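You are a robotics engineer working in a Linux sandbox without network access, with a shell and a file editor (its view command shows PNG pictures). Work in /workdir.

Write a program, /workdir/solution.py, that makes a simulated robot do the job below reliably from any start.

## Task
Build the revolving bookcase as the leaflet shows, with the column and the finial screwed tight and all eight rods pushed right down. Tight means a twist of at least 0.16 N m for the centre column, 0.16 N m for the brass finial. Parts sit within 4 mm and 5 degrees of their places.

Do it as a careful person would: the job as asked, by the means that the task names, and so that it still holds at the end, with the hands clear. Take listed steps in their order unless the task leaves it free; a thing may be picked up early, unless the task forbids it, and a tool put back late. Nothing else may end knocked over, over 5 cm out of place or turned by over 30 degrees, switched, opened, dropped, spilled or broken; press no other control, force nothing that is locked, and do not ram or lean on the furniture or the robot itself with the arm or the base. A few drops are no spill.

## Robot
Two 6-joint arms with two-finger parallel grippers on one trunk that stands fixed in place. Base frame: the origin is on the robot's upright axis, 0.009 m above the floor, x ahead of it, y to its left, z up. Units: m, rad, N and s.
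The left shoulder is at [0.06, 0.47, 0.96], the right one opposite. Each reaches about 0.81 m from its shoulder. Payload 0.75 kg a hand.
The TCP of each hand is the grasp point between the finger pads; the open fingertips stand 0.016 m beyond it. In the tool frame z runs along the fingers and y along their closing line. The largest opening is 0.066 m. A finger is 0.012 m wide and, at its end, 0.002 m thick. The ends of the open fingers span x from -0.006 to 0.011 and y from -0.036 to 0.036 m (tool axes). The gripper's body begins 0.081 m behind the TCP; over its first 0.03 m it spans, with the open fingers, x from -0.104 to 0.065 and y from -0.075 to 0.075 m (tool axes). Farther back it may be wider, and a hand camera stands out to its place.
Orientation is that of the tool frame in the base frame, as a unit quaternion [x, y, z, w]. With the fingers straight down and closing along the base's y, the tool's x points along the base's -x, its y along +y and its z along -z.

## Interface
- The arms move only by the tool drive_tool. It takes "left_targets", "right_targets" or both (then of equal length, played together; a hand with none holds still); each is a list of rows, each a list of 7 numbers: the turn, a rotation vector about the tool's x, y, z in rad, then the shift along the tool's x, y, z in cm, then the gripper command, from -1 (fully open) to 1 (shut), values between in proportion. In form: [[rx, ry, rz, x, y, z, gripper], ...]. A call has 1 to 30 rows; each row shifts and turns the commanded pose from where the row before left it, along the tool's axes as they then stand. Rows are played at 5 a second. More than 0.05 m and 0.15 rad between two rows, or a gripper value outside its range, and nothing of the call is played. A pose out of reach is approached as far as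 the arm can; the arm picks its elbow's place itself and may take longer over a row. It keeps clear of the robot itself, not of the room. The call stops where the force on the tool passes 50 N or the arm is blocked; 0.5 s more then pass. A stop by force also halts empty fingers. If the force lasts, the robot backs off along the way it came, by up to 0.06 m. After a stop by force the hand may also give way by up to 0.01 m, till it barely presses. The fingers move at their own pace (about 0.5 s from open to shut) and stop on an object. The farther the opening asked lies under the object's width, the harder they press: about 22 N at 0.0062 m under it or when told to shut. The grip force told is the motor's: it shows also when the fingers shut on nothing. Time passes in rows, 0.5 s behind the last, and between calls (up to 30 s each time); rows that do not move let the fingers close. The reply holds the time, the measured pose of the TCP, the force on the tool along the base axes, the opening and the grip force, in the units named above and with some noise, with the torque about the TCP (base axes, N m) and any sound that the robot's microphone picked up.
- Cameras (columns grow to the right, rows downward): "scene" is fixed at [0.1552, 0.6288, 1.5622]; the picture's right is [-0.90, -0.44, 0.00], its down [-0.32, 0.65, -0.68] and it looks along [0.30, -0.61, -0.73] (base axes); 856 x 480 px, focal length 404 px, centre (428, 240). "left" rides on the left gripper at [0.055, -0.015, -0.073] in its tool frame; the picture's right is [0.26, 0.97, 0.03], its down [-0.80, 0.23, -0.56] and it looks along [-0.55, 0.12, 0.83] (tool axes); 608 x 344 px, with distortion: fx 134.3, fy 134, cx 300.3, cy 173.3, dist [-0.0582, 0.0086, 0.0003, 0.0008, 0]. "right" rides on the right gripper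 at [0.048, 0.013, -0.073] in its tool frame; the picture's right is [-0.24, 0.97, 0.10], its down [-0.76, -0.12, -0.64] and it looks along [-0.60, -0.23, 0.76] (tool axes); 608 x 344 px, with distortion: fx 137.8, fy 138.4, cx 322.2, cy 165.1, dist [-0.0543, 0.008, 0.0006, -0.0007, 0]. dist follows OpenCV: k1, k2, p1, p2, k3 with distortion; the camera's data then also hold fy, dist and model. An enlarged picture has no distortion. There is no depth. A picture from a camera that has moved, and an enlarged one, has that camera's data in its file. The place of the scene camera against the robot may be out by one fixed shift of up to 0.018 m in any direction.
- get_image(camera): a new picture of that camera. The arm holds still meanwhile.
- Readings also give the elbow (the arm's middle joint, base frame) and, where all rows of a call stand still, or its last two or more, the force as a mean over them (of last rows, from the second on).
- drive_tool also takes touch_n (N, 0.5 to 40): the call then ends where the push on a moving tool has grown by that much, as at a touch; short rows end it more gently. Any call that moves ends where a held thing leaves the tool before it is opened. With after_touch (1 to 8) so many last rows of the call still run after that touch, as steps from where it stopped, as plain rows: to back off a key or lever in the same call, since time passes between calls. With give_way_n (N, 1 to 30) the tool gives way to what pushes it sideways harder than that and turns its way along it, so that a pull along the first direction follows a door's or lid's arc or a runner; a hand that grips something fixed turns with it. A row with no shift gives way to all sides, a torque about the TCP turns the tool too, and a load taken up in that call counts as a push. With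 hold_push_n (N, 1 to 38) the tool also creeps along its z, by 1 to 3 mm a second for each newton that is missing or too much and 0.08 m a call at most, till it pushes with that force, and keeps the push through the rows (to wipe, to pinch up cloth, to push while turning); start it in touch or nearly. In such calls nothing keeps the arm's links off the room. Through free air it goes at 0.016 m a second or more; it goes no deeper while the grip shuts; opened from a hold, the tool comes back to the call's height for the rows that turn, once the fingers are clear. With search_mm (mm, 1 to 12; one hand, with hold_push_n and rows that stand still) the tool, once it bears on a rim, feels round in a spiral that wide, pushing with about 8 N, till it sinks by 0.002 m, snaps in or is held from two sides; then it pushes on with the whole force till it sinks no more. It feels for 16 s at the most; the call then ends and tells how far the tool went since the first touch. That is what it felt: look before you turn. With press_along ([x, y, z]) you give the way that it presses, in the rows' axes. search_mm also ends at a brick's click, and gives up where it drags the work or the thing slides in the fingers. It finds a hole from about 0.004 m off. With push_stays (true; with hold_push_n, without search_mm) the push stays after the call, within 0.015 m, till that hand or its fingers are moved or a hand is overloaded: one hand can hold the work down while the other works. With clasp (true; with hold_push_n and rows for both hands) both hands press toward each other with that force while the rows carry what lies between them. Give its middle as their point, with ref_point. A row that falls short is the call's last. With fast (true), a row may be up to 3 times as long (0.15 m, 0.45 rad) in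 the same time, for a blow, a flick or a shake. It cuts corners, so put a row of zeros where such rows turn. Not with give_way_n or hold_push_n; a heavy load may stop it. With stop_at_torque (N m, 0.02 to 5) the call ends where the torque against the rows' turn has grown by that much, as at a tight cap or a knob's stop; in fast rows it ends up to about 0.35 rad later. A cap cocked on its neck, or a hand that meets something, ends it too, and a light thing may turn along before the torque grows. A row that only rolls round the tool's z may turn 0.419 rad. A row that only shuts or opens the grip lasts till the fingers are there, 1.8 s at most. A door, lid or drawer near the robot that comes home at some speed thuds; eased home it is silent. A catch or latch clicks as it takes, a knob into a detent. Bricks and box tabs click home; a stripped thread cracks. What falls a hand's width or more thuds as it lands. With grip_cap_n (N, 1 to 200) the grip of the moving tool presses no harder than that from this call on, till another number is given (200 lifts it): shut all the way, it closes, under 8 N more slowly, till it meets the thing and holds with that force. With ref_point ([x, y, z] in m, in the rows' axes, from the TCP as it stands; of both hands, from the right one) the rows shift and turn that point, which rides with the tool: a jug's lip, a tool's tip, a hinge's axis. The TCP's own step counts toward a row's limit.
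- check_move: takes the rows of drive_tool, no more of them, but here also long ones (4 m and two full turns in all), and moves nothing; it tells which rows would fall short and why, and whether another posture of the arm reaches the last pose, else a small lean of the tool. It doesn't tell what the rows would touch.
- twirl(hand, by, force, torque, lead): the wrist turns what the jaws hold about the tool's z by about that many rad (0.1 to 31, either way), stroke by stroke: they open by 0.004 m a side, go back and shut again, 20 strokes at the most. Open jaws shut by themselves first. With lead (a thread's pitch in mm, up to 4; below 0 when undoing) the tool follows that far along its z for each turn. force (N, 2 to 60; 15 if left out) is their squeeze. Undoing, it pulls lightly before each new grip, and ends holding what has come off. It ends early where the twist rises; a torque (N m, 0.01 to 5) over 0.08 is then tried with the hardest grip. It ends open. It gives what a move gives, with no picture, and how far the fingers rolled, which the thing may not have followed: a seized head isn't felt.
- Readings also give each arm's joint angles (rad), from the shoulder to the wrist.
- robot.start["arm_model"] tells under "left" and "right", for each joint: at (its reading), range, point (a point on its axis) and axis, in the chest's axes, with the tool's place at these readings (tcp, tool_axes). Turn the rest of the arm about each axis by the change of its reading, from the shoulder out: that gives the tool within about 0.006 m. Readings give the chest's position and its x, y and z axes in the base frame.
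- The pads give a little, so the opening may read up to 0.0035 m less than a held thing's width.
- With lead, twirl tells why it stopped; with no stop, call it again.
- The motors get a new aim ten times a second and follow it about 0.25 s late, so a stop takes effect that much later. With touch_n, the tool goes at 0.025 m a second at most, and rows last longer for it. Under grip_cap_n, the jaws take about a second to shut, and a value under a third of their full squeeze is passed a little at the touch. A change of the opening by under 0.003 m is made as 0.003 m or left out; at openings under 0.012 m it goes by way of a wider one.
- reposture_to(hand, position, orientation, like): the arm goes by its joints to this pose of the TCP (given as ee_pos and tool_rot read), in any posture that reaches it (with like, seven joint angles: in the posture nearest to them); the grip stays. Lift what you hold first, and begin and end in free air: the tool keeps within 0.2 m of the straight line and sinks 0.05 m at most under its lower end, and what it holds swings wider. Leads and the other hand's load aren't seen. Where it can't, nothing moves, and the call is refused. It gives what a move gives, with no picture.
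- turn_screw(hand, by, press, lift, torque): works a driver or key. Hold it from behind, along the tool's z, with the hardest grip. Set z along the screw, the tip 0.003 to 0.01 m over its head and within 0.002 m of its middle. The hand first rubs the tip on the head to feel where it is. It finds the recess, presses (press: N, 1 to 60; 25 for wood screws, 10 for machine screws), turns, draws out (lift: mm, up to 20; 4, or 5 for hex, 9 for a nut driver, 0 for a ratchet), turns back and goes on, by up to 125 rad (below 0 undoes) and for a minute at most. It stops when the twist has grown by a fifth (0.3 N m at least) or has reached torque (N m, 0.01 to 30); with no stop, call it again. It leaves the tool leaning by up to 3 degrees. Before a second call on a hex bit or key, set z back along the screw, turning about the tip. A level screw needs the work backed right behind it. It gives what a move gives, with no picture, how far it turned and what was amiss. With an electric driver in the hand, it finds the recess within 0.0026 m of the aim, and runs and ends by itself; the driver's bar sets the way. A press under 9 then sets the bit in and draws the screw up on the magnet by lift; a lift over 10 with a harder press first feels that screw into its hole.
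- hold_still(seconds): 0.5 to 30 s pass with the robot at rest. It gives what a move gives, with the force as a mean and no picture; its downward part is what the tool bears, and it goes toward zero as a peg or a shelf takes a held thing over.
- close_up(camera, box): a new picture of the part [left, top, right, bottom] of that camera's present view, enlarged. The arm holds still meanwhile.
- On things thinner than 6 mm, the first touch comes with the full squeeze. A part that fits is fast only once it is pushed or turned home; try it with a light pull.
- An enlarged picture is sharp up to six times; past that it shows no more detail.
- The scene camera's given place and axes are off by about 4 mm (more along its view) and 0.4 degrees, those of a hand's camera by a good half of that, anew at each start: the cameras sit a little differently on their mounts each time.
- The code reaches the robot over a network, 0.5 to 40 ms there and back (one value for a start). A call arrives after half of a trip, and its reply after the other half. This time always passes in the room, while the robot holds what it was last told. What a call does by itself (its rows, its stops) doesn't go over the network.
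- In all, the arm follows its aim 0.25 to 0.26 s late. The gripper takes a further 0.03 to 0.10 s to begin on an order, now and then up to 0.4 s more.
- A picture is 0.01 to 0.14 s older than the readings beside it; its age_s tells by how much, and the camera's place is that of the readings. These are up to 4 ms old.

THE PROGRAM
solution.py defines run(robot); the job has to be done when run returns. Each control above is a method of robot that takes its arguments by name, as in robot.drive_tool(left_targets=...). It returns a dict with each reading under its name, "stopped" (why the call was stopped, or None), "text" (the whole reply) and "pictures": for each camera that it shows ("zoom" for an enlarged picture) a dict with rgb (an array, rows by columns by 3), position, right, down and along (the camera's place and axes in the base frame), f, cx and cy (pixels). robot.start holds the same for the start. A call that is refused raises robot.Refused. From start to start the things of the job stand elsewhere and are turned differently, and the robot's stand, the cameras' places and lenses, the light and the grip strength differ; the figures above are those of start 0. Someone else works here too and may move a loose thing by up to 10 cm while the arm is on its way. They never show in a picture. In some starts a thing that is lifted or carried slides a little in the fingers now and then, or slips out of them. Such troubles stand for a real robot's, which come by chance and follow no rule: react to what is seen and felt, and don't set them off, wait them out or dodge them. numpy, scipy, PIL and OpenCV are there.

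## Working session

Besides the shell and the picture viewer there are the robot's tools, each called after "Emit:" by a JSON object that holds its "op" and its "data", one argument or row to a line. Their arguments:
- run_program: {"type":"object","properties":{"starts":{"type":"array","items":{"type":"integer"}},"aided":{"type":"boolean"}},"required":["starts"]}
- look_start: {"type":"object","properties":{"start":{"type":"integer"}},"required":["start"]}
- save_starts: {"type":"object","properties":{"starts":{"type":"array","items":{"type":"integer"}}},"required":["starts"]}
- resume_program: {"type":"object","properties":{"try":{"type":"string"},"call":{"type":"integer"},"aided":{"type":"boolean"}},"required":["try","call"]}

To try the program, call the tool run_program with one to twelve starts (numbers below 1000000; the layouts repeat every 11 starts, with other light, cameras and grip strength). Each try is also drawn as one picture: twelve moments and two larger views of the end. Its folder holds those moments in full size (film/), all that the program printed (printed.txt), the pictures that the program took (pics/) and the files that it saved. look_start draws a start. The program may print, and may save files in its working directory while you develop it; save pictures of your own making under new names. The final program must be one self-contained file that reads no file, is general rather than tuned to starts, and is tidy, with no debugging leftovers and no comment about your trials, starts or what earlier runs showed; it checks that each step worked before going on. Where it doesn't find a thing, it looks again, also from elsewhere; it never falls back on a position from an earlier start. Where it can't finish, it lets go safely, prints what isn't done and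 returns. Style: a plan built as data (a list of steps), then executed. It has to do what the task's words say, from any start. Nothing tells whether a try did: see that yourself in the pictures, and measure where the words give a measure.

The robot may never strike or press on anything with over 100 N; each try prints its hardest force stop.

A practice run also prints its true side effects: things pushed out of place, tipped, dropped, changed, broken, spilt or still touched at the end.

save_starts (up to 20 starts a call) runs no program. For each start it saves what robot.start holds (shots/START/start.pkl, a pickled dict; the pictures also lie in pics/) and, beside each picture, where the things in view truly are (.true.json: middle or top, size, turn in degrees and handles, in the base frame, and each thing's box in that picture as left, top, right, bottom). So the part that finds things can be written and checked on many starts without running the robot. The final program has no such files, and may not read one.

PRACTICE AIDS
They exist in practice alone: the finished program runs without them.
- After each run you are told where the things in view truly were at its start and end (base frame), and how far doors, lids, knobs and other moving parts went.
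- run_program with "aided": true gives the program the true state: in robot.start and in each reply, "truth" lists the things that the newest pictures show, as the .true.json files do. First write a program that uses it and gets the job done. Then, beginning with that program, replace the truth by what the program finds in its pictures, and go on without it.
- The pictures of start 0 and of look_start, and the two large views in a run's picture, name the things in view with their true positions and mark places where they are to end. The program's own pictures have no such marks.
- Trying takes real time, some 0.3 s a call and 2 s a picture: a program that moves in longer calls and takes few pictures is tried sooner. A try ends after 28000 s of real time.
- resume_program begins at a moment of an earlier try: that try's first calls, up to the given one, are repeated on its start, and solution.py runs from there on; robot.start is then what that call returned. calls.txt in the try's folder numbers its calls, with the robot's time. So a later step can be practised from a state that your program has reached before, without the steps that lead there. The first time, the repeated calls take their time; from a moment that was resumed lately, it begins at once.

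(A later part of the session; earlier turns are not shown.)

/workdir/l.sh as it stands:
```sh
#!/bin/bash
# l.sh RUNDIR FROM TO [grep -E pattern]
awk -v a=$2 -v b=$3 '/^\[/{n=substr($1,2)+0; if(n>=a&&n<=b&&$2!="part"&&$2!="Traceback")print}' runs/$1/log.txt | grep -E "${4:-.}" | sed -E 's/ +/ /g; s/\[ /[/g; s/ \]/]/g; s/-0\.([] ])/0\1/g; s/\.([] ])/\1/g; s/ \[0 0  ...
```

```bash
cd /workdir && cat src/i_job.py
```

```text
# ---------------------------------------------------------------- the job

LANDMARKS = ("shelf", "top", "rack", "stand", "foot")
SMALL_PARTS = ("column", "ring", "finial")
SCREWED = ("column", "finial")
SWEEP = 156 * MM


def from_stretch(points, a, b):
    """Level distances of points from the stretch between a and b."""
    run, offsets = (b - a)[:2], (points - a)[..., :2]
    share = np.clip(offsets @ run / max(run @ run, 1e-9), 0, 1)
    return np.linalg.norm(offsets - share[..., None] * run, axis=-1)


def some_of(frames, count):
    return np.random.default_rng(0).permutation(frames)[:count]


class Job:
    """The steps of the build. Each one checks its own result and may be run again after a setback."""

    def __init__(self, robot):
        self.robot, self.scene = robot, Scene(robot)
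        self.hands = Hands(self.scene)
        self.belief, self.pilot = self.scene.belief, self.hands.pilot
        self.site, self.wanted, self.berth = None, None, None

    def find(self, part, tiles):
        """Looks for a part, or a holder with what stands in it, anywhere in some close-ups; tells whether it is there."""
        scene = self.scene
        content, slots = HOLDERS.get(part.kind, (None, ()))
        inside = [other for other in scene.parts if other.parent is part]
        slots = () if part in scene.parts else slots
        places = [slot[:3, 3] for slot in slots] + [part.local(other.place) for other in inside if content]
        fits = scene.search(part.filled(places) if places else part, tiles, [part, *inside])
        if fits:
            scene.rest(part, fits[0].found.frame, spread([15, 15, 0.1], [0, 0, 4]))
            for slot in slots:
                scene.put(Body(content), part, part.seat(slot), spread([1.2, 0.7, 0.7], [1.2, 1.2 * (content == "rod"), 0.5]))
            scene.observe(fits[0].view, part)
        return bool(fits)

    def find_loose(self, part, tiles):
        """As find, for a known part that may have fallen or been knocked over."""
        scene, others = self.scene, [other for other in self.scene.parts if other is not part] + [self.scene.plinth]
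        for fit in scene.search(part, tiles, [part], fallen=True)[:2]:
            with contextlib.suppress(Setback):
                scene.put(part, scene.table, fit.found.frame, spread(8, 4), pose(fit.found.ball()[0]))
                self.hands.gauge(part, fit.view.camera)
                if part.corners()[:, 2].min() < scene.height + 4 * MM:
                    scene.rest(part, part.frame, spread([3, 3, 0.2], 1))
                if scene.unease(part, others) < 0.4:
                    return True
        return False

    def nearest_arm(self, place):
        return min(self.scene.arms, key=lambda arm: away(place, arm.shoulder))

    def lookouts(self, spots):
        """The camera of a hand that is held over each of some spots of the table in turn, and that spot."""
        for spot in (np.r_[spot[:2], self.scene.height] for spot in spots):
            arm = self.nearest_arm(spot)
            with contextlib.suppress(Setback):
                self.hands.employ(arm)
                self.pilot.overlook(arm, spot)
                yield arm.camera, spot

    def vantages(self, *likely):
        """Sets of close-ups of the likely spots and then of the whole table: with the arms parked, and from over it."""
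        scene = self.scene
        self.hands.employ(None)
        for spot in likely:
            yield scene.tiles(scene.camera, spot[:2] + [[-0.13], [0.13]])
        for spots in (likely, [(0.42, side * out) for out in (0.1, 0.4) for side in (1, -1)]):
            for camera, spot in self.lookouts(spots):
                yield scene.tiles(camera, spot[:2] + [[-0.25], [0.25]])
            yield scene.tiles(scene.camera)

    def seek(self, part, *likely):
        find = self.find_loose if part in self.scene.parts and part.kind in TUMBLES else self.find
        if not any(find(part, tiles) for tiles in self.vantages(*likely)):
            raise Setback(f"the {part.kind} is nowhere to be seen")

    def missing(self):
        return (Body(kind, size=self.belief.size) for kind in LANDMARKS + SMALL_PARTS if not self.scene.every(kind))

    def survey(self):
        """Finds what the scene camera shows, and looks further only while there is too little to calibrate on."""
        for tiles in self.vantages():
            for part in self.missing():
                self.find(part, tiles)
            if sum(part.kind in LANDMARKS for part in self.missing()) < 2:
                return
        raise Setback("too few parts are to be seen")

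    def gather(self):
        """Finds the parts that were hidden, and where the table has room."""
        scene = self.scene
        for part in self.missing():
            self.seek(part)
        for camera, _ in self.lookouts([(0.42, -0.42), (0.42, 0.42)]):
            scene.map_table(camera)
        self.hands.employ(None)
        for part in scene.parts:
            scene.look(scene.camera, part)
        scene.map_table(scene.camera)

    def calibrate(self):
        """Looks at the large parts from many postures, which tells where each arm and camera truly is."""
        scene = self.scene
        for arm in scene.arms:
            self.hands.employ(arm)
            near = sorted((part for part in scene.parts if part.kind in LANDMARKS), key=lambda part: norm(part.place - arm.shoulder))[:3]
            for count, roll in enumerate((0, 0, 0, 1.2, -1.2, 1.2, -1.2, 1.2, -1.2)):
                try:
                    self.pilot.inspect(arm, near[count % 3], (0.24, 0.36), (-0.2, 0.9), (roll - 0.4, roll + 0.4), 60 * MM)
                except Setback:
                    continue
                for part in near[count % 3:] + near[:count % 3]:
                    scene.look(arm.camera, part, self.hands.leeway(part) if count > 2 else None)
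            if self.belief.doubt(arm.tool, near[0], arm.tool.place)[3:].max() > 0.6 * DEG:
                raise Setback(f"the {arm.name} hand's camera saw too little")

    def choose_site(self, arm):
        """Where the bookcase revolves freely, both arms reach it and the given one gets right over its axis."""
        scene, sweep = self.scene, SWEEP * self.belief.size
        sites = np.stack(np.meshgrid(np.arange(0.19 + sweep, 0.5, 0.004), np.arange(-0.2, 0.2, 0.004), [scene.height]), -1).reshape(-1, 3)
        cost = 30 * np.maximum(away(sites, arm.shoulder) - 0.522, 0) + away(sites, scene.other(arm).shoulder)
        for kind, radius, weight in (("rack", sweep + 0.015, 30), ("stand", sweep + 0.015, 30), ("top", 0.1, 60), ("top", sweep + 0.01, 3)):
            cost += weight * np.maximum(radius - scene.the(kind).distance(sites), 0)
        return sites[cost.argmin()]

    def fetch(self, part, goals, rise, liking=None, **wishes):
        """Takes a part in a way that gets it to one of the goals, if need be by setting it down elsewhere first."""
        self.wanted, self.berth = part, None
        for arm in self.scene.arms:
            if arm.load:
                move = arm.load is part and self.hands.regoal(arm, goals, rise, liking)
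                if move:
                    return move
                self.hands.put_back()
        for relays in (2, 1, 0):
            move = self.hands.plan(part, goals, rise, liking, **wishes)
            if move:
                self.hands.take(part, move)
                return move
            if not (relays and part.parent is self.scene.table and self.relay(part, goals, rise, liking)):
                raise Setback(f"the {part.kind} is out of reach")

    def relay(self, part, goals, rise, liking):
        """Stands a part where it can be taken on to the goals, or else lays it where it can be stood up; tells whether it did."""
        attitudes = [np.eye(3)] * (part.kind not in ("partition", "rod"))
        if lies(part, part.frame):
            attitudes.append(swing(part.axis, unit(level(part.axis))) @ part.frame[:3, :3])
        for axes in attitudes:
            stops = some_of(self.scene.free_stops(part, axes), 3000)
            extra = self.hands.onward(part, stops, some_of(goals, 200), rise, liking) + away(stops[:, :3, 3], part.place)
            move = self.hands.plan(part, stops, 80 * MM, extra=extra)
            if move:
                self.hands.take(part, move)
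                self.hands.set_down(move, stops[move.choice])
                return True
            goals, rise, liking = stops[np.isfinite(extra)], 80 * MM, None
        return False

    def stow(self, part, holder, turns):
        """Puts a stray partition or rod back in its holder, from which it can be taken the right way."""
        slots = np.array(HOLDERS[holder.kind][1])
        slots = slots[self.vacant(holder, part.kind, slots[:, :3, 3])]
        depth = holder.outline[:, 2].max() - slots[0, 2, 3]
        move, goal = self.fetch_for(part, holder, (slots[:, None] @ turns).reshape(-1, 4, 4), depth)
        self.hands.seat(move, goal, depth * MM, 10 * MM)

    def make_room(self):
        """Stands aside what is in the bookcase's way. What is screwed on goes to the arm that has more room for it."""
        scene, size = self.scene, self.belief.size
        spots = scene.free_stops(scene.the("column"))[:, :3, 3]
        arm = max(scene.arms, key=lambda arm: (away(spots, arm.shoulder) < 0.45).sum())
        self.site = site = self.choose_site(arm)

        def leeway(points, kind):
            track = from_stretch(points, scene.the("foot").place, site) - 0.081 * size
            return np.minimum(track, away(points, site) - SWEEP * size - 0.025) if kind in SCREWED else track

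        for kind in ("shelf", "column", "finial", "ring"):
            part = scene.the(kind)
            stranded = kind in SCREWED and away(part.place, arm.shoulder) > 0.55
            if leeway(skin_of(part, part.frame), kind).min() < 0.012 or stranded or lies(part, part.frame) or part.parent is not scene.table:
                stops = scene.free_stops(part)
                reach = np.min([away(stops[:, :3, 3], one.shoulder) for one in ([arm] if kind in SCREWED else scene.arms)], axis=0)
                goals = stops[(leeway(skin_of(part, stops), kind).min(1) > 0.025) & (reach < 0.53) & (reach > 0.26)]
                move = self.fetch(part, goals, 80 * MM, extra=2 * away(goals[:, :3, 3], part.place))
                self.hands.set_down(move, goals[move.choice])

    def draw_foot(self):
        """Slides the foot, which is too heavy to lift, to the site; one finger pushes on the spindle."""
        foot = self.wanted = self.scene.the("foot")
        for _ in range(5):
            shift = level(self.site - foot.place)
            if norm(shift) < 7 * MM:
                self.hands.focus = foot.place + np.outer([0.06, 0.22], EZ), self.scene.parts, 0.3
                return
            across = foot.frame[:3, :3].T @ np.cross(EZ, unit(shift))
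            move = self.hands.plan(foot, shifted(foot.frame, shift)[None], 60 * MM, lambda axes: 8 * (axes[:, :, 1] @ across) ** 2)
            if move is None:
                raise Setback("the foot is out of reach")
            self.hands.seize(foot, move)
            self.hands.drag(foot, move, shift)
        raise Setback("the foot does not come")

    def fetch_for(self, part, host, seats, depth, **wishes):
        """Takes a part to the best of the seats, which are given in the host's mm; returns the move and that seat as a node."""
        move = self.fetch(part, host.seat(seats), (depth + 22) * MM, **wishes)
        self.berth = Node(inverse(host.frame) @ host.seat(seats[move.choice]), host)
        return move, self.berth

    def stack(self, kind, host, height, depth, turns=ANY_TURN):
        """Threads a part onto the bookcase's axis."""
        part, host = self.scene.the(kind), self.scene.the(host)
        if part.parent is not host:
            move, goal = self.fetch_for(part, host, pose(height * EZ) @ turns, depth, manner=leverage)
            self.hands.seat(move, goal, depth * MM * host.size)
        self.hands.examine(part)

    @property
    def station(self):
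        """The bearing, from the bookcase's axis, at which rods go in: between the robot and the arm that fetches them."""
        arm = self.nearest_arm(self.scene.the("stand").place)
        return bearing(arm.shoulder - self.site) + arm.side * 45 * DEG

    def stack_board(self, kind, host, height, depth):
        """The shelf goes on with a pair of rod holes at the station, and the top square with it."""
        yaw = self.station - bearing(ROD_HOLES[:2].sum(0)) if kind == "shelf" else self.scene.the("shelf").yaw
        self.stack(kind, host, height, depth, upright(np.zeros(3), yaw - self.scene.the(host).yaw) @ QUARTERS)

    def screw(self, kind, host, height):
        hands, part, host = self.hands, self.scene.the(kind), self.scene.the(host)
        if part.parent is host:
            move = self.regrip(part, plumb)
        else:
            move, goal = self.fetch_for(part, host, pose((height + 6.5) * EZ) @ ANY_TURN, 5, liking=plumb)
            hands.start_thread(move.arm, goal)
            self.scene.put(part, host, shifted(goal.frame, -1 * MM * EZ), SEATED)
        hands.let_go(move.arm, move.handle, 5 * MM)
        hands.tighten(part, move)
        self.scene.put(part, host, host.seat(pose(height * EZ)), spread([0.3, 0.3, 2], 0.3))
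        hands.review(move.arm)
        hands.examine(part)
        if host.local(part.place)[2] > height + 3.5:
            raise Setback(f"the {kind} got tight short of its seat")

    def regrip(self, part, liking):
        move = self.hands.plan(part, part.frame[None], 30 * MM, liking)
        if move is None:
            raise Setback(f"the {part.kind} is out of reach")
        self.hands.seize(part, move)
        return move

    def fitted(self, kind):
        return [part for part in self.scene.every(kind) if part.parent is self.scene.the("shelf")]

    def vacant(self, host, kind, places):
        """Which of the places in a host hold no part of that kind."""
        there = [part.place for part in self.scene.every(kind) if part.parent is host]
        return np.array([all(away(place, other) > 12 * MM for other in there) for place in host.at(places)])

    def next_of(self, kind):
        """Of the parts of a kind that are still to go in, one that has left its holder, or else the nearest to an arm."""
        left = [part for part in self.scene.every(kind) if part.parent is not self.scene.the("shelf")]
        return min(left, key=lambda part: (in_holder(part), min(away(part.place, arm.shoulder) for arm in self.scene.arms)))

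    def host_of(self, part):
        """What a part rests on, or was taken from."""
        return self.hands.origin[0].parent if any(arm.load is part for arm in self.scene.arms) else part.parent

    def slot_partition(self, number):
        """Brings a partition in from the side, just over the shelf, and lowers it into a groove that is turned within reach."""
        if len(self.fitted("partition")) >= number:
            return
        hands, shelf, part = self.hands, self.scene.the("shelf"), self.next_of("partition")
        grooves = shifted(GROOVES[self.vacant(shelf, "partition", GROOVES[:, :3, 3])], 8 * EZ)
        seats = np.r_[grooves, grooves @ QUARTERS[2]]

        def asides():
            return shelf.seat(np.r_[grooves, grooves])[:, :3, :3] @ [22 * MM, 22 * MM, 0]

        def manner(arm, tools):
            return hands.effort(arm, shifted(tools, np.repeat(asides(), len(tools) // len(seats), 0)), 35 * MM)

        if self.host_of(part) is self.scene.table:
            self.stow(part, self.scene.the("rack"), QUARTERS[::2])
        if self.fitted("partition") and in_holder(part):
            hands.present(self.fitted("partition"), [0, np.pi / 2, -np.pi / 2], lambda: hands.plan(part, shelf.seat(seats), 30 * MM, manner=manner))
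        move, goal = self.fetch_for(part, shelf, seats, 8.5, manner=manner)
        hands.bring(move.arm, goal, 8.5 * MM, asides()[move.choice])
        hands.lower(move.arm, goal, 8.5 * MM)
        hands.release(move, goal, 50 * MM)

    def straighten(self):
        """Stands up any partition that leans in its groove."""
        hands = self.hands
        for _ in range(6):
            for part in self.fitted("partition"):
                hands.gauge(part)
            part = max(self.fitted("partition"), key=lambda part: tilt(part.offset))
            if tilt(part.offset) < 2 * DEG:
                return
            part.offset = upright(part.offset[:3, 3], bearing(part.offset[:, 0]))
            hands.present(self.fitted("rod") or [other for other in self.fitted("partition") if other is not part],
                          np.arange(-180, 180, 20) * DEG, lambda: hands.flank(part))
            hands.right(part)
        raise Setback("the partitions do not stay upright")

    def thread_rod(self, rod):
        """Turns a vacant hole to the station and feeds a rod's tip through the top board there."""
        hands, shelf, top = self.hands, self.scene.the("shelf"), self.scene.the("top")
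        holes = ROD_HOLES[self.vacant(shelf, "rod", ROD_HOLES)]
        offsets = np.array([wrap(self.station - shelf.yaw - bearing(hole)) for hole in holes])
        nearest = np.abs(offsets).argmin()
        if len(holes) == len(ROD_HOLES):
            pair = apply(upright(shelf.place, self.station - bearing(ROD_HOLES[:2].sum(0))), 0.95 * ROD_HOLES[:2] * shelf.size * MM)
            hands.focus = np.concatenate([pair + height * EZ for height in (0.03, 0.1, 0.22)]), self.scene.every("rod"), 0.23
        elif abs(offsets[nearest]) > 30 * DEG and in_holder(rod):
            hands.revolve(self.fitted("rod"), offsets[np.abs(offsets - offsets[nearest]) < 0.4].mean())
        outward = unit(level(shelf.at(holes[nearest]) - shelf.place))
        mouth = ROD_HOLES[away(top.at(ROD_HOLES), shelf.at(holes[nearest])).argmin()]

        def manner(arm, tools):
            overhang = np.abs(top.local((tools @ arm.mount)[:, :3, 3])[:, :2]).max(1)
            return 4 * (1 - (tools[:, :3, 1] @ outward) ** 2) + 1.5 * ramp(overhang, 130, 110) + hands.effort(arm, tools, -0.17)

        move, goal = self.fetch_for(rod, top, pose(mouth) @ ANY_TURN, 10, manner=manner)
        self.berth = Node(shifted(goal.offset, -162 * MM * top.size * EZ), top)
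        hands.bring(move.arm, goal, 10 * MM)
        hands.lower(move.arm, goal, 10 * MM, 4 * MM)
        hands.origin = self.berth, move

    def insert_rod(self, number):
        hands, shelf, top = self.hands, self.scene.the("shelf"), self.scene.the("top")
        while len(self.fitted("rod")) < number:
            rod = self.next_of("rod")
            if self.host_of(rod) is self.scene.table:
                self.stow(rod, self.scene.the("stand"), ANY_TURN)
            if self.host_of(rod) is not top:
                self.thread_rod(rod)
            hole = ROD_HOLES[away(shelf.at(ROD_HOLES), rod.place).argmin()]
            move, goal = self.fetch_for(rod, shelf, pose(hole + 8 * EZ) @ ANY_TURN, 8.5)
            top.offset = top.offset @ upright(np.zeros(3), self.skew)
            hands.plunge(move.arm, goal, 8.5 * MM)
            move.arm.press(8.0)
            hands.shortfall(move.arm, goal)
            hands.release(move, goal, 40 * MM)
            self.check_rod(rod)

    @property
    def skew(self):
        """The turn that would set the top board square with the shelf."""
        return wrap(self.scene.the("shelf").yaw - self.scene.the("top").yaw, np.pi / 2)

    def check_rod(self, rod):
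        self.hands.gauge(rod)
        if rod.parent.local(rod.place)[2] > 12:
            self.belief.attach(rod, self.scene.the("top"))
            raise Setback("a rod is not right down")

    def check_all(self):
        """Makes sure that the later steps have upset nothing."""
        self.insert_rod(len(ROD_HOLES))
        self.straighten()
        for rod in self.fitted("rod"):
            self.check_rod(rod)
        for arm in self.scene.arms:
            self.hands.review(arm)
        if abs(self.skew) > 1.2 * DEG:
            self.hands.revolve(self.fitted("rod"), 0)

    def trace(self, part, place):
        """Finds a part that left the fingers at a place: back where it came from, where it was to go, or lying about."""
        for seat in (self.hands.origin[0], self.berth):
            if seat and seat.parent is not self.scene.table and away(seat.place, place) < 20 * MM:
                self.scene.put(part, seat.parent, seat.frame, spread([1.5, 1.5, 3], 2))
                if any((self.scene.look(camera, part) or 0) > 0.7 for camera in self.hands.outlooks(part)):
                    return
        self.seek(part, place)

    def recover(self):
        """Frees the hand after a setback, and finds the wanted part again unless that is still held."""
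        scene, hands, part = self.scene, self.hands, self.wanted
        for arm in scene.arms:
            if arm.name not in hands.posts:
                hands.disengage(arm)
            if hands.focus:
                hands.review(arm)
        if hands.lost is not None:
            self.trace(part, hands.lost)
            hands.lost = None
        elif part and (in_holder(part) or part.parent is scene.table):
            loose = part.parent if in_holder(part) else part
            try:
                hands.confirm(loose)
            except Setback:
                self.seek(loose, loose.place)

    def stand_down(self):
        """Lets go of everything safely and clears the hands away."""
        for arm, means in itertools.product(self.scene.arms, (self.hands.put_back, self.hands.put_down)):
            with contextlib.suppress(Setback):
                if arm.load:
                    means()
        with contextlib.suppress(Setback):
            self.hands.employ(None)

    def attempt(self, step):
        """Runs a step, again and again while anything goes wrong; tells whether it got done."""
        for count in range(8):
            try:
                if count:
                    self.recover()
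                step.action(self, *step.arguments)
                return True
            except Exception as trouble:
                print(f"{step.title}: {trouble}")
        return False


Step = namedtuple("Step", "title action arguments", defaults=[()])
PLAN = [
    Step("find the parts", Job.survey),
    Step("calibrate the arms", Job.calibrate),
    Step("find the hidden parts", Job.gather),
    Step("make room", Job.make_room),
    Step("foot within reach", Job.draw_foot),
    Step("ring on the spindle", Job.stack, ("ring", "foot", 26, 62.5)),
    Step("shelf on the spindle", Job.stack_board, ("shelf", "foot", 36, 52.5)),
    Step("column screwed tight", Job.screw, ("column", "foot", 76)),
    *(Step(f"partition {n} in its groove", Job.slot_partition, (n,)) for n in range(1, 5)),
    Step("partitions upright", Job.straighten),
    Step("top board on the pin", Job.stack_board, ("top", "column", 130, 40)),
    *(Step(f"rod {n} pushed down", Job.insert_rod, (n,)) for n in range(1, 9)),
    Step("finial screwed tight", Job.screw, ("finial", "column", 158.5)),
    Step("everything in its place", Job.check_all),
]


def run(robot):
    job = Job(robot)
    undone = list(itertools.dropwhile(job.attempt, PLAN))
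    job.stand_down()
    print("Not done: " + "; ".join(step.title for step in undone) if undone else "The bookcase is built.")
```

```bash
cd /workdir && cat src/e_arm.py src/g_plan.py
```

```text
# ---------------------------------------------------------------- cameras and arms

PLAY = np.array([2.7, 19, 6, 2, 4, 3.5]) * 1e-3
STIFFNESS = np.array([200.0, 300, 230, 80, 100, 20])
STRAIN = np.array([2.8, 8.5, 6.0])
SHOULDER, ROLL = np.eye(6)[[1, 5]]
WIDEST = 66 * MM
TREMOR = spread(0.2, 0.05)
FINGER_BALLS = MM * np.array([(3, 2, 11, 5.5), (2, 6, 0, 8), (1, 10, -14, 12), (-8, 13, -31, 12), (8, 13, -31, 12),
                              (-15, 16, -50, 13), (16, 16, -50, 13), (0, 16, -66, 16)])
HAND_BALLS = MM * np.array([(0, y, -91, 22) for y in (-57, -28, 0, 28, 57)]
                           + [(-88, 0, -117, 32), (-40, 0, -112, 28), (0, 0, -125, 33), (0, 0, -165, 42), (0, 0, -200, 40)])


class Setback(Exception):
    """Something went wrong that another try may mend."""


def picture_frame(picture):
    return pose(picture["position"], squared_up([picture["right"], picture["down"], picture["along"]]))


class Camera(Node):
    def __init__(self, name, picture, offset, parent=None):
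        super().__init__(offset, parent)
        self.name, self.gains = name, colour_cast(picture["rgb"])
        self.f, self.centre = float(picture["f"]), np.array([picture["cx"], picture["cy"]], float)
        self.size, self.barrel = np.array(picture["rgb"].shape[1::-1]), picture.get("dist", (0, 0))[:2]

    def pixels(self, points):
        local = apply(inverse(self.frame), points)
        flat = local[:, :2] / np.maximum(local[:, 2:], np.linalg.norm(local[:, :2], axis=1, keepdims=True) / 3)
        square = (flat ** 2).sum(1, keepdims=True)
        return self.centre + self.f * flat * (1 + self.barrel[0] * square + self.barrel[1] * square ** 2)

    def box(self, points, margin):
        """The part of the picture that holds the points with a margin in metres, or None."""
        padded = (np.asarray(points)[:, None] + margin * np.r_[np.eye(3), -np.eye(3)]).reshape(-1, 3)
        pixels = self.pixels(padded).clip(np.maximum(self.centre - 1.3 * self.f, 0), np.minimum(self.centre + 1.3 * self.f, self.size))
        if np.ptp(pixels, axis=0).min() < 2:
            return None
        half = np.maximum(np.ptp(pixels, axis=0), self.size / 6) / 2
        middle = np.clip((pixels.min(0) + pixels.max(0)) / 2, half, self.size - half)
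        return [int(round(v)) for v in (*(middle - half), *(middle + half))]


class Arm:
    """Drives one arm. Its joints are soft and trail their aim, so every aim leads by the play and the sag."""

    def __init__(self, robot, name, belief):
        self.robot, self.name, self.belief = robot, name, belief
        self.side = 1 if name == "left" else -1
        self.shoulder = np.array([0.06, 0.47 * self.side, 0.96])
        self.nominal = Linkage(self.shoulder)
        self.linkage = belief.add(Linkage(self.shoulder), np.r_[0.015, 0.012, 0.012, 0.04, 0.035, 0.05, spread(5, [0.3, 0.3, 0])])
        self.tool = belief.add(Node(np.eye(4), self.linkage), TREMOR)
        picture = robot.start["pictures"][name]
        read = pose(robot.start[name + "_ee_pos"], Rotation.from_quat(robot.start[name + "_tool_rot"]).as_matrix())
        self.mount = inverse(read) @ picture_frame(picture)
        self.camera = belief.add(Camera(name, picture, self.mount, self.tool), spread(2.5, 0.3))
        self.gaze = self.mount[:3, :3] @ unit([0, -min(0.55, 95 / self.camera.f), 1])
        self.read(robot.start)
        self.aim, self.opening, self.load = self.joints, WIDEST, None

    @property
    def joints(self):
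        return self.linkage.joints

    def read(self, reply):
        axes = Rotation.from_quat(reply[self.name + "_tool_rot"]).as_matrix()
        self.read_pose(pose(reply[self.name + "_ee_pos"], axes))
        self.width = float(reply[self.name + "_gripper_width"])
        self.force = np.array(reply.get(self.name + "_mean force", reply[self.name + "_ft_force"]), float)
        self.torque = np.array(reply[self.name + "_wrist_torque"], float)
        self.tool.offset = np.eye(4)
        self.belief.reset(self.tool, TREMOR)

    def read_pose(self, frame):
        joints = self.nominal.solve(frame)
        if np.isfinite(joints).all():
            self.linkage.read(joints)

    def balls(self, joints, opening):
        """Middles and radii of spheres that cover the arm, fingers first, for rows of joints."""
        elbow, _, tool = self.linkage.chain(joints)
        one = FINGER_BALLS + [0, opening / 2, 0, 0]
        hand = np.vstack([one, one * [1, -1, 1, 1], HAND_BALLS, np.r_[self.mount[:3, 3] - 6 * MM * EZ, 15 * MM]])
        middles = np.einsum("nij,mj->nmi", tool[:, :3, :3], hand[:, :3]) + tool[:, None, :3, 3]
        wrist, share = tool[:, :3, 3] - HAND_LENGTH * tool[:, :3, 2], np.arange(6)[:, None] / 6
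        links = [elbow[:, None] + share * (end - elbow)[:, None] for end in (wrist, self.shoulder)]
        return np.concatenate([middles] + links, 1), np.r_[hand[:, 3], np.full(12, 0.042)]

    def bodies(self):
        """The arm as shapes that hide things from a camera; the hand comes first."""
        tool, elbow = self.tool.frame, self.linkage.chain(self.joints)[0]
        wrist = apply(tool, -HAND_LENGTH * EZ)
        return [Body("finger", tool @ pose(EY * self.width / 2)), Body("thumb", tool @ pose(-EY * self.width / 2)), Body("palm", tool),
                Body("link", pose(wrist, swing(EZ, unit(elbow - wrist)))), Body("link", pose(self.shoulder - 0.3 * EZ)),
                Body("link", pose(self.shoulder, swing(EZ, unit(elbow - self.shoulder))))]

    @property
    def levers(self):
        """How the tool shifts for each joint's turn."""
        return self.linkage.jacobian(self.joints, self.tool.place)[:3]

    @property
    def push(self):
        """The force with which the tool bears down, as the shoulder feels it."""
        return self.levers[:, 1] @ self.force / self.levers[2, 1]

    def follow(self, path, trust=0.6, stride=6 * MM):
        """Passes through rows of joints. Where they come to rest tells, as far as trusted, where the aim really lies."""
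        if not np.isfinite(path).all():
            raise Setback("a pose is out of reach")
        firm = np.maximum(1 - 3e-3 / PLAY, 0)
        lead = np.clip((self.aim - self.joints) / PLAY, -firm, firm)
        start, before, aims = self.joints, self.joints, []
        for joints in path:
            moving = np.abs(joints - before) > 0.5e-3
            lead, before = np.where(moving, np.sign(joints - before), lead), np.where(moving, joints, before)
            aims += [start + lead * PLAY] * (not aims) + [joints + lead * PLAY]
        self.send(aims + aims[-1:] * 2, stride)
        slack = np.where((self.joints - start) * lead > 1.5e-3, lead, np.clip((self.aim - self.joints) / PLAY, -1, 1))
        self.aim = self.aim + trust * (self.joints + slack * PLAY - self.aim)

    def send(self, aims, stride=6 * MM, sway=0.145):
        rows, frame = [], self.nominal.forward(self.aim)
        for aim in aims:
            self.aim = np.clip(aim, JOINT_RANGE[0] - [0.1, 0.1, 0.14, 0.1, 0.1, 0.06], JOINT_RANGE[1] + 0.04)
            step = gap(self.nominal.forward(self.aim), frame)
            count = 1 + int(max(norm(step[:3]) / stride, norm(step[3:]) / sway))
            for _ in range(count):
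                shift, spin = (step / count).reshape(2, 3) @ frame[:3, :3]
                rows.append([float(v) for v in (*spin, *(100 * shift), np.clip(1 - 2 * self.opening / WIDEST, -1, 1))])
                frame = nudged(frame, step / count)
        for first in range(0, len(rows), 30):
            try:
                reply = self.robot.drive_tool(**{self.name + "_targets": rows[first:first + 30]})
                self.read(reply)
            except self.robot.Refused as refusal:
                reply = {"stopped": str(refusal) or "the move was refused"}
            if reply["stopped"]:
                self.aim = self.joints
                raise Setback(reply["stopped"])

    def glide(self, goal, pace=5 * MM, free=True):
        """Moves the tool along a straight line."""
        start = self.tool.frame
        step = gap(goal, start)
        count = 1 + int(max(norm(step[:3]), 0.15 * norm(step[3:])) / pace)
        self.follow(self.linkage.solve(np.array([nudged(start, step * k / count) for k in range(1, count + 1)])), 0.6 * free)

    def miss(self, goal, point=None):
        """How far a point that rides with the tool is from where the goal would have it."""
        point = self.tool.place if point is None else point
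        return apply(goal @ inverse(self.tool.frame), point) - point

    def yields(self):
        """Gives way, and tells so, if the joints bear more than friction and a carried part explain."""
        torques = np.r_[self.force, self.torque] @ self.linkage.jacobian(self.joints, self.tool.place)
        strained = (np.abs(torques[:3]) > STRAIN).any()
        if strained:
            self.ease()
        return strained

    def settle(self, goal, tolerance=2 * MM, rider=None):
        """Glides to a pose in free air and corrects until the tool, or a node that rides on it, is there."""
        for attempt in range(6):
            self.glide(goal)
            if self.yields():
                raise Setback("the hand met something")
            if norm(self.miss(goal, rider and rider.place) * [1, 1, 0.5]) < tolerance * (1 + 0.15 * attempt):
                return

    def trim(self, rider, target, drop=0.0, tolerance=0.35 * MM):
        """Leaves the wrist still and lines a rider up so that the shoulder alone drops it onto the target."""
        for attempt in range(14):
            levers = self.linkage.jacobian(self.joints, rider.place)[:3, :3]
            turns = np.linalg.solve(levers, target + drop * levers[:, 1] / levers[2, 1] - rider.place)
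            errors = np.abs(turns) * np.linalg.norm(levers - np.outer(levers[:, 1], levers[2] / levers[2, 1]), axis=0)
            wanted = errors > tolerance * (1 + 0.08 * attempt)
            rise = rider.place[2] + wanted[2] * turns[2] * levers[2, 2] - target[2] - drop
            wanted[1], turns[1] = abs(rise) > 1.5 * MM + 0.2 * drop, -rise / levers[2, 1]
            if not wanted.any() or self.yields():
                return
            self.follow([self.joints + np.r_[turns * wanted, 0, 0, 0]])

    def sink(self, goal, force=8.0, swinging=False):
        """Goes down to a pose in short stages, or by the shoulder alone to its height; tells whether nothing stopped it."""
        calm, height = self.push, self.tool.place[2]
        while self.tool.place[2] > goal[2, 3] + 0.5 * MM:
            give = self.levers[2, 1] ** 2 / STIFFNESS[1]
            if self.push > calm + force or self.tool.place[2] - height > 12 * MM + 1.5 * force * give:
                return False
            height -= np.clip(self.tool.place[2] - goal[2, 3], 3 * give, (5 if swinging else 8) * give)
            if swinging:
                self.follow([self.joints + SHOULDER * (height - self.tool.place[2]) / self.levers[2, 1]], 0, 2 * MM)
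            else:
                self.glide(shifted(goal, (height - goal[2, 3]) * EZ), 3 * MM, free=False)
        return True

    def press(self, force, roll=0.0):
        """Bears straight down, or pulls up, on something fixed, and then rolls the hand."""
        torques = -force * self.levers[2] * [0, 1, 1, 0, 0, 0]
        aim = self.joints + np.sign(torques) * PLAY + torques / STIFFNESS
        self.send([aim] + [aim + roll * ROLL] * 2, 3 * MM, 0.06)

    def ease(self):
        """Takes all strain off the joints."""
        self.send([self.joints] * 2)

    def jaws(self, opening):
        self.opening = opening
        self.send([self.aim] * 4)


# ---------------------------------------------------------------- getting around things

def awkwardness(joints):
    """A cost for rows of joints: infinite out of range, high near the limits."""
    room = np.nan_to_num(np.minimum(joints - JOINT_RANGE[0], JOINT_RANGE[1] - joints), nan=-1)
    joints = np.nan_to_num(joints)
    cost = (ramp(room, np.array([0.3, 0.15, 0.45, 0.6, 0.4, 0.15]) + [0, 0, 0, 0, -0.2, 0.3], 0) ** 2).sum(-1)
    return np.where((room < 0).any(-1), np.inf, cost + 0.15 * joints[..., 3] ** 2 + 0.04 * joints[..., 5] ** 2)


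class Pilot:
    """Finds free poses and paths for the arms."""

    def __init__(self, scene):
        self.scene, self.random = scene, np.random.default_rng(1)

    def room(self, points, radii, *without):
        """The least gap between each row of spheres and the table, the platform and the parts."""
        others = [part for part in self.scene.parts if part not in without] + [self.scene.plinth]
        return np.minimum(gaps(points, radii, others), (points[..., 2] - radii).min(1) - self.scene.height)

    def clearance(self, arm, joints, opening):
        """The least gap between the arm, with what it holds, and anything else, for each row of joints."""
        points, radii = arm.balls(joints, opening)
        if arm.load:
            tool, cargo = arm.linkage.forward(joints), skin_of(arm.load, arm.load.offset)
            points = np.concatenate([points, np.einsum("nij,mj->nmi", tool[:, :3, :3], cargo) + tool[:, None, :3, 3]], 1)
            radii = np.r_[radii, np.zeros(len(cargo))]
        other = self.scene.other(arm)
        tips = (np.linalg.norm(points - apply(other.tool.frame, -0.03 * EZ), axis=-1) - radii).min(1) - 0.065
        return np.min([tips, gaps(points, radii, other.bodies()[2:]), self.room(points, radii, arm.load)], axis=0)

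    def elbow_room(self, arm, joints, opening, part):
        """The least gap for an arm whose fingers are around a part and may come close to its neighbours."""
        points, radii = arm.balls(joints, opening)
        fingers = np.arange(len(radii)) < 2 * len(FINGER_BALLS)
        return np.minimum(gaps(points[:, ~fingers], radii[~fingers], [part]), self.room(points, radii - 6 * MM * fingers, part))

    def path(self, arm, goal, detours):
        """Joints along a path round the shoulder. Each detour is a share of the way, a height, a pull inward and a lean."""
        start, last = arm.tool.frame, arm.linkage.solve(goal)
        first, final = ((bearing(f[:3, 3] - arm.shoulder), norm((f[:3, 3] - arm.shoulder)[:2]), f[2, 3]) for f in (start, goal))
        rough = (last - arm.joints) @ [1, 0, 0, 0, 0, -1]
        twist = rough + wrap(twist_of(goal[:3, :3] @ start[:3, :3].T) - rough)
        tipping = turn_of(turn(-twist * EZ) @ goal[:3, :3] @ start[:3, :3].T)
        knots = np.array([(first[0] + share * (final[0] - first[0]), first[1] + share * (final[1] - first[1]) - pull, height, share, lean)
                          for share, height, pull, lean in [(0, first[2], 0, 0), *detours, (1, final[2], 0, 0)]])
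        weights = [max(first[1], final[1]), 1, 1, 0.25 * np.hypot(twist, norm(tipping)), 0.25]
        rows = np.concatenate([np.linspace(a, b, int(np.ceil(norm((b - a) * weights) / 0.018)) + 1)[1:]
                               for a, b in zip(knots, knots[1:])] + [knots[-1:]])
        angle, radius, height, share, lean = rows.T
        outward = rotations(2, angle)
        axes = outward @ rotations(1, -lean) @ rotations(2, share * twist - angle) @ Rotation.from_rotvec(np.outer(share, tipping)).as_matrix()
        return arm.linkage.solve(pose(level(arm.shoulder) + radius[:, None] * outward[..., 0] + np.outer(height, EZ), axes @ start[:3, :3]))

    def travel(self, arm, goal, margin=25 * MM):
        """Takes the tool, and what it holds, to a pose by a free path."""
        opening = max(arm.width, arm.opening)
        ends = np.array([arm.joints, arm.linkage.solve(goal)])
        if not np.isfinite(ends).all():
            raise Setback("a pose is out of reach")
        tight = self.clearance(arm, ends, opening)
        low, high = np.minimum(JOINT_RANGE[0], ends.min(0) - 0.01), np.maximum(JOINT_RANGE[1], ends.max(0) + 0.01)
        best, least = None, np.inf
        for path in self.routes(arm, goal):
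            if ((path > low) & (path < high)).all() and np.abs(np.diff(np.r_[ends[:1], path], axis=0)).max() < 0.25:
                hand = arm.balls(np.r_[ends, path], opening)[0]
                away = np.linalg.norm(hand[2:, None] - hand[:2], axis=-1).mean(-1)
                wanted = np.minimum((tight - 2 * MM + 0.2 * away).min(1), margin)
                short = (wanted - self.clearance(arm, path, opening)).max()
                if short < least:
                    best, least = path, short
                if short <= 0:
                    break
        if least > 0.6 * margin:
            raise Setback("no free path")
        arm.follow(best, 0.9, 40 * MM)

    def routes(self, arm, goal):
        """Paths to a pose, the plainest first. Boards are kept level."""
        heights, ends = (arm.tool.place[2], goal[2, 3]), np.array([arm.joints, arm.linkage.solve(goal)])
        most_lean = 0 if arm.load and arm.load.kind in ("shelf", "top") else 0.6
        yield self.path(arm, goal, [])
        for rise, pull in itertools.product(np.arange(0, 0.21, 0.04), (0, 0.06, 0.12)):
            yield self.path(arm, goal, [(share, max(heights) + rise, pull, 0) for share in (0, 1)])
        for count in range(500):
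            shares = np.sort(np.clip(self.random.uniform([-0.2, 0, 0.7], [0.3, 1, 1.2]), 0, 1))
            rise, pull, lean = self.random.random((3, 1)) * self.random.uniform(0.2, 1, (3, 3)) * [[0.35], [0.3], [most_lean]]
            yield self.path(arm, goal, list(zip(shares, np.interp(shares, (0, 1), heights) + rise, pull - 0.04, lean)))
            if most_lean and (count > 150 or not arm.load):
                knots = ends[[0, 0, 1, 1]]
                knots[1:3] += self.random.random() * self.random.uniform([-0.3, -0.9, -0.5, -0.3, -0.5, -0.3], [0.3, 0, 0.7, 0.3, 0.5, 0.3], (2, 6))
                yield np.concatenate([np.linspace(a, b, 2 + int(norm((b - a) * [30, 30, 25, 12, 12, 8])))[1:] for a, b in zip(knots, knots[1:])])

    def above(self, arm, rise):
        """The tool's pose raised by so much; also drawn back, where empty fingers reach in from the side or the reach calls for it."""
        tool = arm.tool.frame
        ways = [(0.7, 0, 1)] * bool(tool[2, 2] > -0.7 and not arm.load) + [*itertools.product((1, 0.7, 0.4), (0, 8 * MM), (0, 0.7)), (0, 0, 0)]
        goals = shifted(tool, np.array(ways) @ [rise * EZ, unit(level(arm.shoulder - tool[:3, 3])), -rise * level(tool[:3, 2])])
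        return goals[np.argmax(np.r_[np.isfinite(awkwardness(arm.linkage.solve(goals[:-1]))), True])]

    def park(self, arm):
        """Draws the arm in over the robot's platform, where it hides least from the scene camera."""
        scene = self.scene
        spots = np.array([[x, y, scene.height] for x in (0.24, 0.34, 0.5) for y in np.arange(-0.55, 0.5, 0.05)])
        angles = -arm.side * np.array([85, 100, 115, 130]) * DEG
        goals = pose(arm.shoulder + 0.24 * rotations(2, angles)[..., 0] + 0.06 * EZ, attitude(angles))
        self.travel(arm, goals[np.argmin(self.hiding(arm, arm.linkage.solve(goals), spots) + 0.03 * np.abs(angles))])

    def hiding(self, arm, joints, spots):
        """The share of the spots that each row of joints hides from the scene camera."""
        points, radii = arm.balls(joints, WIDEST)
        eye = self.scene.camera.place
        along = (points - eye) @ unit(spots - eye).T
        return (((points - eye) ** 2).sum(-1)[..., None] - along ** 2 < (radii[:, None] + 0.01) ** 2).any(1).mean(1)

    def gaze_poses(self, arm, point, distances, leans, rolls=(-0.6, 0.6)):
        """Random tool poses from which the hand's camera sees a point past the fingers, and their joints."""
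        towards = bearing(point - arm.shoulder) + self.random.uniform(-1.1, 1.1, 1500)
        distance, lean, roll = (self.random.uniform(*span, 1500) for span in (distances, leans, rolls))
        axes = attitude(towards, lean, roll)
        goals = pose(point - distance[:, None] * (axes @ arm.gaze) - axes @ arm.mount[:3, 3], axes)
        joints = arm.linkage.solve(goals)
        usable = np.isfinite(awkwardness(joints)) & (np.linalg.norm(goals[:, :2, 3] - arm.shoulder[:2], axis=1) > 0.2)
        return goals[usable], joints[usable]

    def face(self, arm, points, goals, joints, cost, without=(), margin=35 * MM):
        """Goes to the cheapest of the poses that is free and shows the points."""
        screens = [part for part in self.scene.parts if part not in without]
        screens += [self.scene.plinth] + [body for other in self.scene.arms if other is not arm for body in other.bodies()]
        eyes = (goals @ arm.mount)[:, :3, 3]
        blind = [cast_rays(point, unit(eyes - point), screens)[0] < np.linalg.norm(eyes - point, axis=1) for point in points]
        order = np.argsort(cost + awkwardness(joints) + 6 * np.mean(blind, axis=0))[:150]
        for index in order[self.clearance(arm, joints[order], WIDEST) > margin][:3]:
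            try:
                arm.opening = WIDEST
                return self.travel(arm, goals[index], max(25 * MM, 0.7 * margin))
            except Setback as setback:
                if "path" not in str(setback):
                    raise
        raise Setback("no place to look from")

    def inspect(self, arm, part, distances=(0.18, 0.3), leans=(0.1, 0.9), rolls=(-0.6, 0.6), margin=35 * MM):
        goals, joints = self.gaze_poses(arm, part.ball()[0], distances, leans, rolls)
        self.face(arm, part.corners()[::3], goals, joints, self.random.random(len(goals)), [part], margin)

    def watch(self, arm, points, without, berth):
        """Stands back by a berth on the arm's own side, with the points in sight of both its camera and the scene camera."""
        middle = points.mean(0)
        goals, joints = self.gaze_poses(arm, middle, (0.32, 0.56), (0.6, 1.45))
        aside = arm.side * (goals[:, 1, 3] - middle[1])
        around = np.concatenate([points + 0.06 * heading(angle) for angle in (0, 2, 4)])
        cost = 2 * self.hiding(arm, joints, around) + 40 * np.maximum(berth - aside, 0) + away(goals[:, :3, 3], middle) + 2 * goals[:, 2, 3]
        self.face(arm, points, goals, joints, cost, without, 50 * MM)

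    def overlook(self, arm, spot):
        goals, joints = self.gaze_poses(arm, spot, (0.36, 0.46), (0, 0.8))
        self.face(arm, spot[None], goals, joints, -10 * goals[:, 2, 3])
```

```bash
cd /workdir && ./l.sh 039_start297 925 1050 'STEP|SETB|take|sink|YIE|press|release|shortfall|skew|obs|glide|trim' | head -120
```

```text
[931] YIELDS [4 -4.5 -5.3]
[931] trim 14 off [1.5 -.3 1]
[934] glide right [333.4 36.7 960.2] miss [5 -3.7 -1.2] [-.4 0 -.4] F [2.2 -.2 -1.1] w 64.1 
[936] obs scene shelf .72 (.72 n378 s.3) (.72 n379 s.4) [-.1 .1 0]
[936] obs left shelf .73 (.73 n96 s.8) (.75 n97 s1.0) [.2 .1 0]
[938] obs scene top .97 (.97 n393 s3.6) [.3 -.2 -.6] [.2 -.1 -12.8]
[938] obs left top .89 (.89 n173 s1.1) [.1 .1 0] [.1 0 -.1]
[938] skew 12.8
[939] obs left top .88 (.88 n178 s.6) [0 .1 0]
[939] STEP 14 rod 1 pushed down t 1515 cpu 66
[939] take rod [533.9 -370.2 736.1] right .25 dir [-17 -30 -94] [.8 1.4 188.4]
[944] obs right rod .86 (.86 n154 s1.2) [-.4 -.8 -.2] [-.3 .2 0]
[945] glide right [535.1 -369.5 959.3] miss [.1 -3.7 .7] [-.4 .1 -.5] F [.7 -.1 1.5] w 32.8 
[946] obs right rod .87 (.87 n149 s.4) [0 0 -.1]
[947] glide right [535.1 -369.5 928.2] miss [.3 .3 -.1] [-.1 .2 -.2] F [.7 0 1.7] w 32.8 
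[948] obs right rod .89 (.89 n134 s.6) [.1 0 0]
[950] trim 2 off [-.5 .3 -.3]
[952] glide right [534.9 -369.2 974] miss [5.3 1.7 3.5] [.3 -.8 .1] F [-.3 .2 -2.4] w 12.4 
[953] obs right rod .82 (.82 n113 s1.1) [4.1 .7 .2] [.3 -1.2 .1]
[954] obs scene rod 1.00 (1.00 n140 s1.6) [.4 -.4 .1] [-.2 -.2 0]
[955] obs left rod 1.00 (1.00 n17 s1.4) [.2 .1 -.1]
[959] obs right top .90 (.88 n222 s5.3) (.90 n222 s1.3) [.1 -.2 -.2] [-.1 0 .9]
[960] obs scene top .91 (.91 n601 s1.3) [.1 0 -.1] [0 -.1 -.1]
[961] obs left top .88 (.88 n316 s1.3) [-.1 -.2 .1]
[962] obs right rod .89 (.89 n131 s.8) [.6 -.6 .1] [-.2 -.2 0]
[963] obs scene rod hidden (.30 n10 s.4)
[964] obs left rod .96 (.96 n116 s.6) [0 .2 0] [.1 0 0]
[965] glide right [209.5 7.8 1143.2] miss [-2.4 2.3 2.8] [.3 .2 .3] F [1.9 5.5 2.9] w 12.4 
[966] glide right [209.5 7.8 1143.2] miss [.6 1.4 .4] [.2 0 0] F [-2 -5.8 -4.5] w 12.4 
[967] glide right [209.5 7.8 1135.2] miss [-.4 -.4 -.2] [-.1 -.1 .1] F [2.4 6.5 3.4] w 12.4 
[968] obs right top .91 (.91 n224 s1.1) [.1 0 -.1]
[969] obs scene top .93 (.93 n583 s1.2) [.1 0 0]
[970] obs left top .88 (.88 n312 s.9)
[971] obs right rod .89 (.89 n132 s.2) [0 .1 0] [.1 0 0]
[972] obs scene rod hidden (.00 n0 s.0)
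[973] obs left rod .97 (.97 n117 s.6) [0 .1 0] [.1 0 0]
[973] trim 0 off [.4 .4 6]
[978] sink True {'swinging': True} miss [-2.1 -2.8 1.7] push 1 [0, -1, 1, -2, -1] F [-2 -3.9 -2.7]
[980] obs right rod .92 (.92 n125 s2.0) [-1.3 .3 .1] [.1 .4 -.2]
[981] obs scene rod hidden (.00 n0 s.0)
[982] obs left rod .96 (.96 n105 s1.1) [-.2 -.8 .2] [-.2 0 0]
[982] shortfall -3.5
[984] glide right [232.4 18.1 974.6] miss [23.2 -9.1 -8] [-.9 -1.6 -.7] F [-10.1 -.3 6.9] w 8.8 
[985] YIELDS [-10.1 -.3 6.9]
[985] SETBACK the hand met something settle <- plunge <- insert_rod <- act
[987] obs scene shelf .64 (.64 n407 s1.7) (.70 n418 s3.0) [-.2 -.7 0] [0 0 -.2]
[987] obs right shelf hidden (.00 n0 s.0)
[989] obs scene top .12 (.12 n448 s1.2) (.20 n488 s2.2)
[989] obs right top .14 (.14 n121 s1.2) (.15 n121 s.6)
[989] obs scene top .54 (.20 n489 s2.6) (.55 n490 s9.2)
[989] obs right top .19 (.19 n127 s1.8) (.22 n118 s1.3)
[989] obs scene top .54 (.89 n482 s9.6) (.89 n481 s9.6)
[989] obs right top .21 (.21 n143 s2.0) (.19 n137 s1.4)
[989] obs scene top .16 (.16 n509 s2.3) (.17 n501 s1.9)
[989] obs right top .13 (.13 n112 s1.3) (.12 n113 s1.2)
[989] obs scene top .54 (.89 n481 s9.7) (.89 n481 s9.7)
[989] obs right top .40 (.40 n101 s1.4) (.39 n101 s1.6)
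[989] obs scene top .06 (.06 n439 s2.2) (.06 n440 s1.7)
[989] obs right top .16 (.16 n112 s1.3) (.16 n111 s1.1)
[989] obs scene top .54 (.90 n482 s9.6) (.89 n482 s9.6)
[989] obs right top .17 (.17 n153 s2.3) (.17 n152 s2.1)
[989] obs scene top .05 (.05 n513 s1.2) (.03 n508 s1.1)
[989] obs right top .09 (.09 n137 s2.2) (.08 n132 s1.9)
[989] obs scene top .54 (.63 n485 s2.8) (.89 n483 s9.3)
[989] obs right top .16 (.16 n151 s2.5) (.17 n151 s2.4)
[989] obs scene top .05 (.05 n576 s1.5) (.06 n577 s1.3)
[989] obs right top .10 (.10 n146 s3.1) (.18 n147 s3.1)
[989] skew -.2
[991] glide right [213.6 24.5 997.7] miss [-.3 4.2 7.1] [.8 -.1 -.1] F [-4.4 -.9 -4.1] w 8.5 
[993] obs scene shelf .73 (.73 n444 s.5) (.73 n446 s.4) [.7 .3 0] [0 0 -1]
[993] obs left shelf .54 (.55 n151 s1.1) (.55 n152 s1.1)
[995] obs scene top .94 (.94 n489 s3.8) [.4 .1 .1] [0 .1 -16.5]
[995] obs left top .84 (.84 n268 s2.2) [0 -.2 .1] [0 0 .1]
[995] skew 16.2
[995] STEP 14 rod 1 pushed down t 1597 cpu 71
[996] glide right [232.8 19.9 974.6] miss [23.4 -10.8 -9] [-1.3 -1.8 -.6] F [-14.9 0 8.1] w 9.2 
[997] YIELDS [-14.9 0 8.1]
[997] SETBACK the hand met something settle <- plunge <- insert_rod <- act
[999] obs scene shelf .62 (.62 n411 s1.3) (.70 n420 s2.0) [-.5 -.3 0] [0 0 .8]
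[999] obs right shelf hidden (.00 n0 s.0)
[1001] obs scene top .10 (.10 n471 s.9) (.21 n486 s2.1)
[1001] obs right top .12 (.12 n122 s1.1) (.14 n120 s.8)
[1001] obs scene top .20 (.20 n488 s2.5) (.55 n482 s8.0)
[1001] obs right top .13 (.13 n122 s.8) (.18 n117 s1.8)
[1001] obs scene top .54 (.90 n478 s8.8) (.89 n478 s8.2)
[1001] obs right top .27 (.27 n112 s.9) (.33 n112 s1.1)
[1001] obs scene top .13 (.13 n506 s2.5) (.15 n505 s2.0)
[1001] obs right top .07 (.07 n111 s1.4) (.08 n114 s1.4)
[1001] obs scene top .54 (.89 n478 s8.3) (.89 n479 s8.2)
[1001] obs right top .41 (.41 n102 s1.7) (.43 n102 s2.8)
[1001] obs scene top .06 (.06 n436 s2.0) (.06 n436 s1.7)
[1001] obs right top .11 (.11 n115 s1.8) (.12 n124 s1.3)
[1001] obs scene top .54 (.89 n479 s8.2) (.90 n479 s8.2)
[1001] obs right top .20 (.20 n152 s2.4) (.17 n154 s2.2)
[1001] obs scene top .04 (.04 n515 s1.4) (.04 n510 s1.3)
[1001] obs right top .12 (.12 n101 s1.9) (.07 n137 s2.2)
[1001] obs scene top .13 (.13 n498 s2.1) (.15 n490 s1.4)
[1001] obs right top .19 (.19 n152 s3.0) (.18 n152 s2.7)
[1001] obs scene top .06 (.06 n572 s1.9) (.06 n573 s1.7)
[1001] obs right top .12 (.12 n148 s3.9) (.12 n148 s3.5)
[1001] skew .7
[1003] glide right [214.7 26.8 997.7] miss [-.5 6.2 8.9] [1.1 .1 -.3] F [-10.1 -1.8 -4.8] w 8.6 
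[1005] obs scene shelf .72 (.72 n407 s.6) (.71 n413 s.4) [.6 .3 0] [0 0 -.5]
[1005] obs left shelf .56 (.56 n151 s1.3) (.56 n150 s1.2) [.3 .8 -.5] [0 0 .1]
[1007] obs scene top .94 (.94 n487 s5.1) (.94 n485 s3.6) [.1 -.1 0] [-.3 .4 -16.5]
[1007] obs left top .88 (.88 n271 s2.5) [-.3 -.8 .5] [-.1 .2 .1]
[1007] skew 17.1
[1007] STEP 14 rod 1 pushed down t 1608 cpu 73
[1008] glide right [233.2 19.9 974.2] miss [19.9 -12 -8.7] [-1.1 -1.1 -1] F [-20 -.5 10.1] w 9.4 
[1009] YIELDS [-20 -.5 10.1]
[1009] SETBACK the hand met something settle <- plunge <- insert_rod <- act
[1011] obs scene shelf .64 (.64 n422 s2.0) (.71 n432 s2.9) [-.1 -.4 0] [0 0 .8]
[1011] obs right shelf hidden (.00 n0 s.0)
[1013] obs scene top .12 (.12 n451 s1.4) (.20 n491 s2.3)
[1013] obs right top .14 (.14 n123 s1.2) (.14 n117 s1.0)
[1013] obs scene top .16 (.16 n499 s2.0) (.23 n496 s2.0)
[1013] obs right top .14 (.14 n119 s1.0) (.14 n130 s1.6)
[1013] obs scene top .54 (.62 n484 s4.2) (.86 n485 s11.1)
[1013] obs right top .19 (.19 n115 s1.2) (.22 n115 s1.8)
[1013] obs scene top .11 (.11 n534 s2.0) (.15 n505 s2.1)
```

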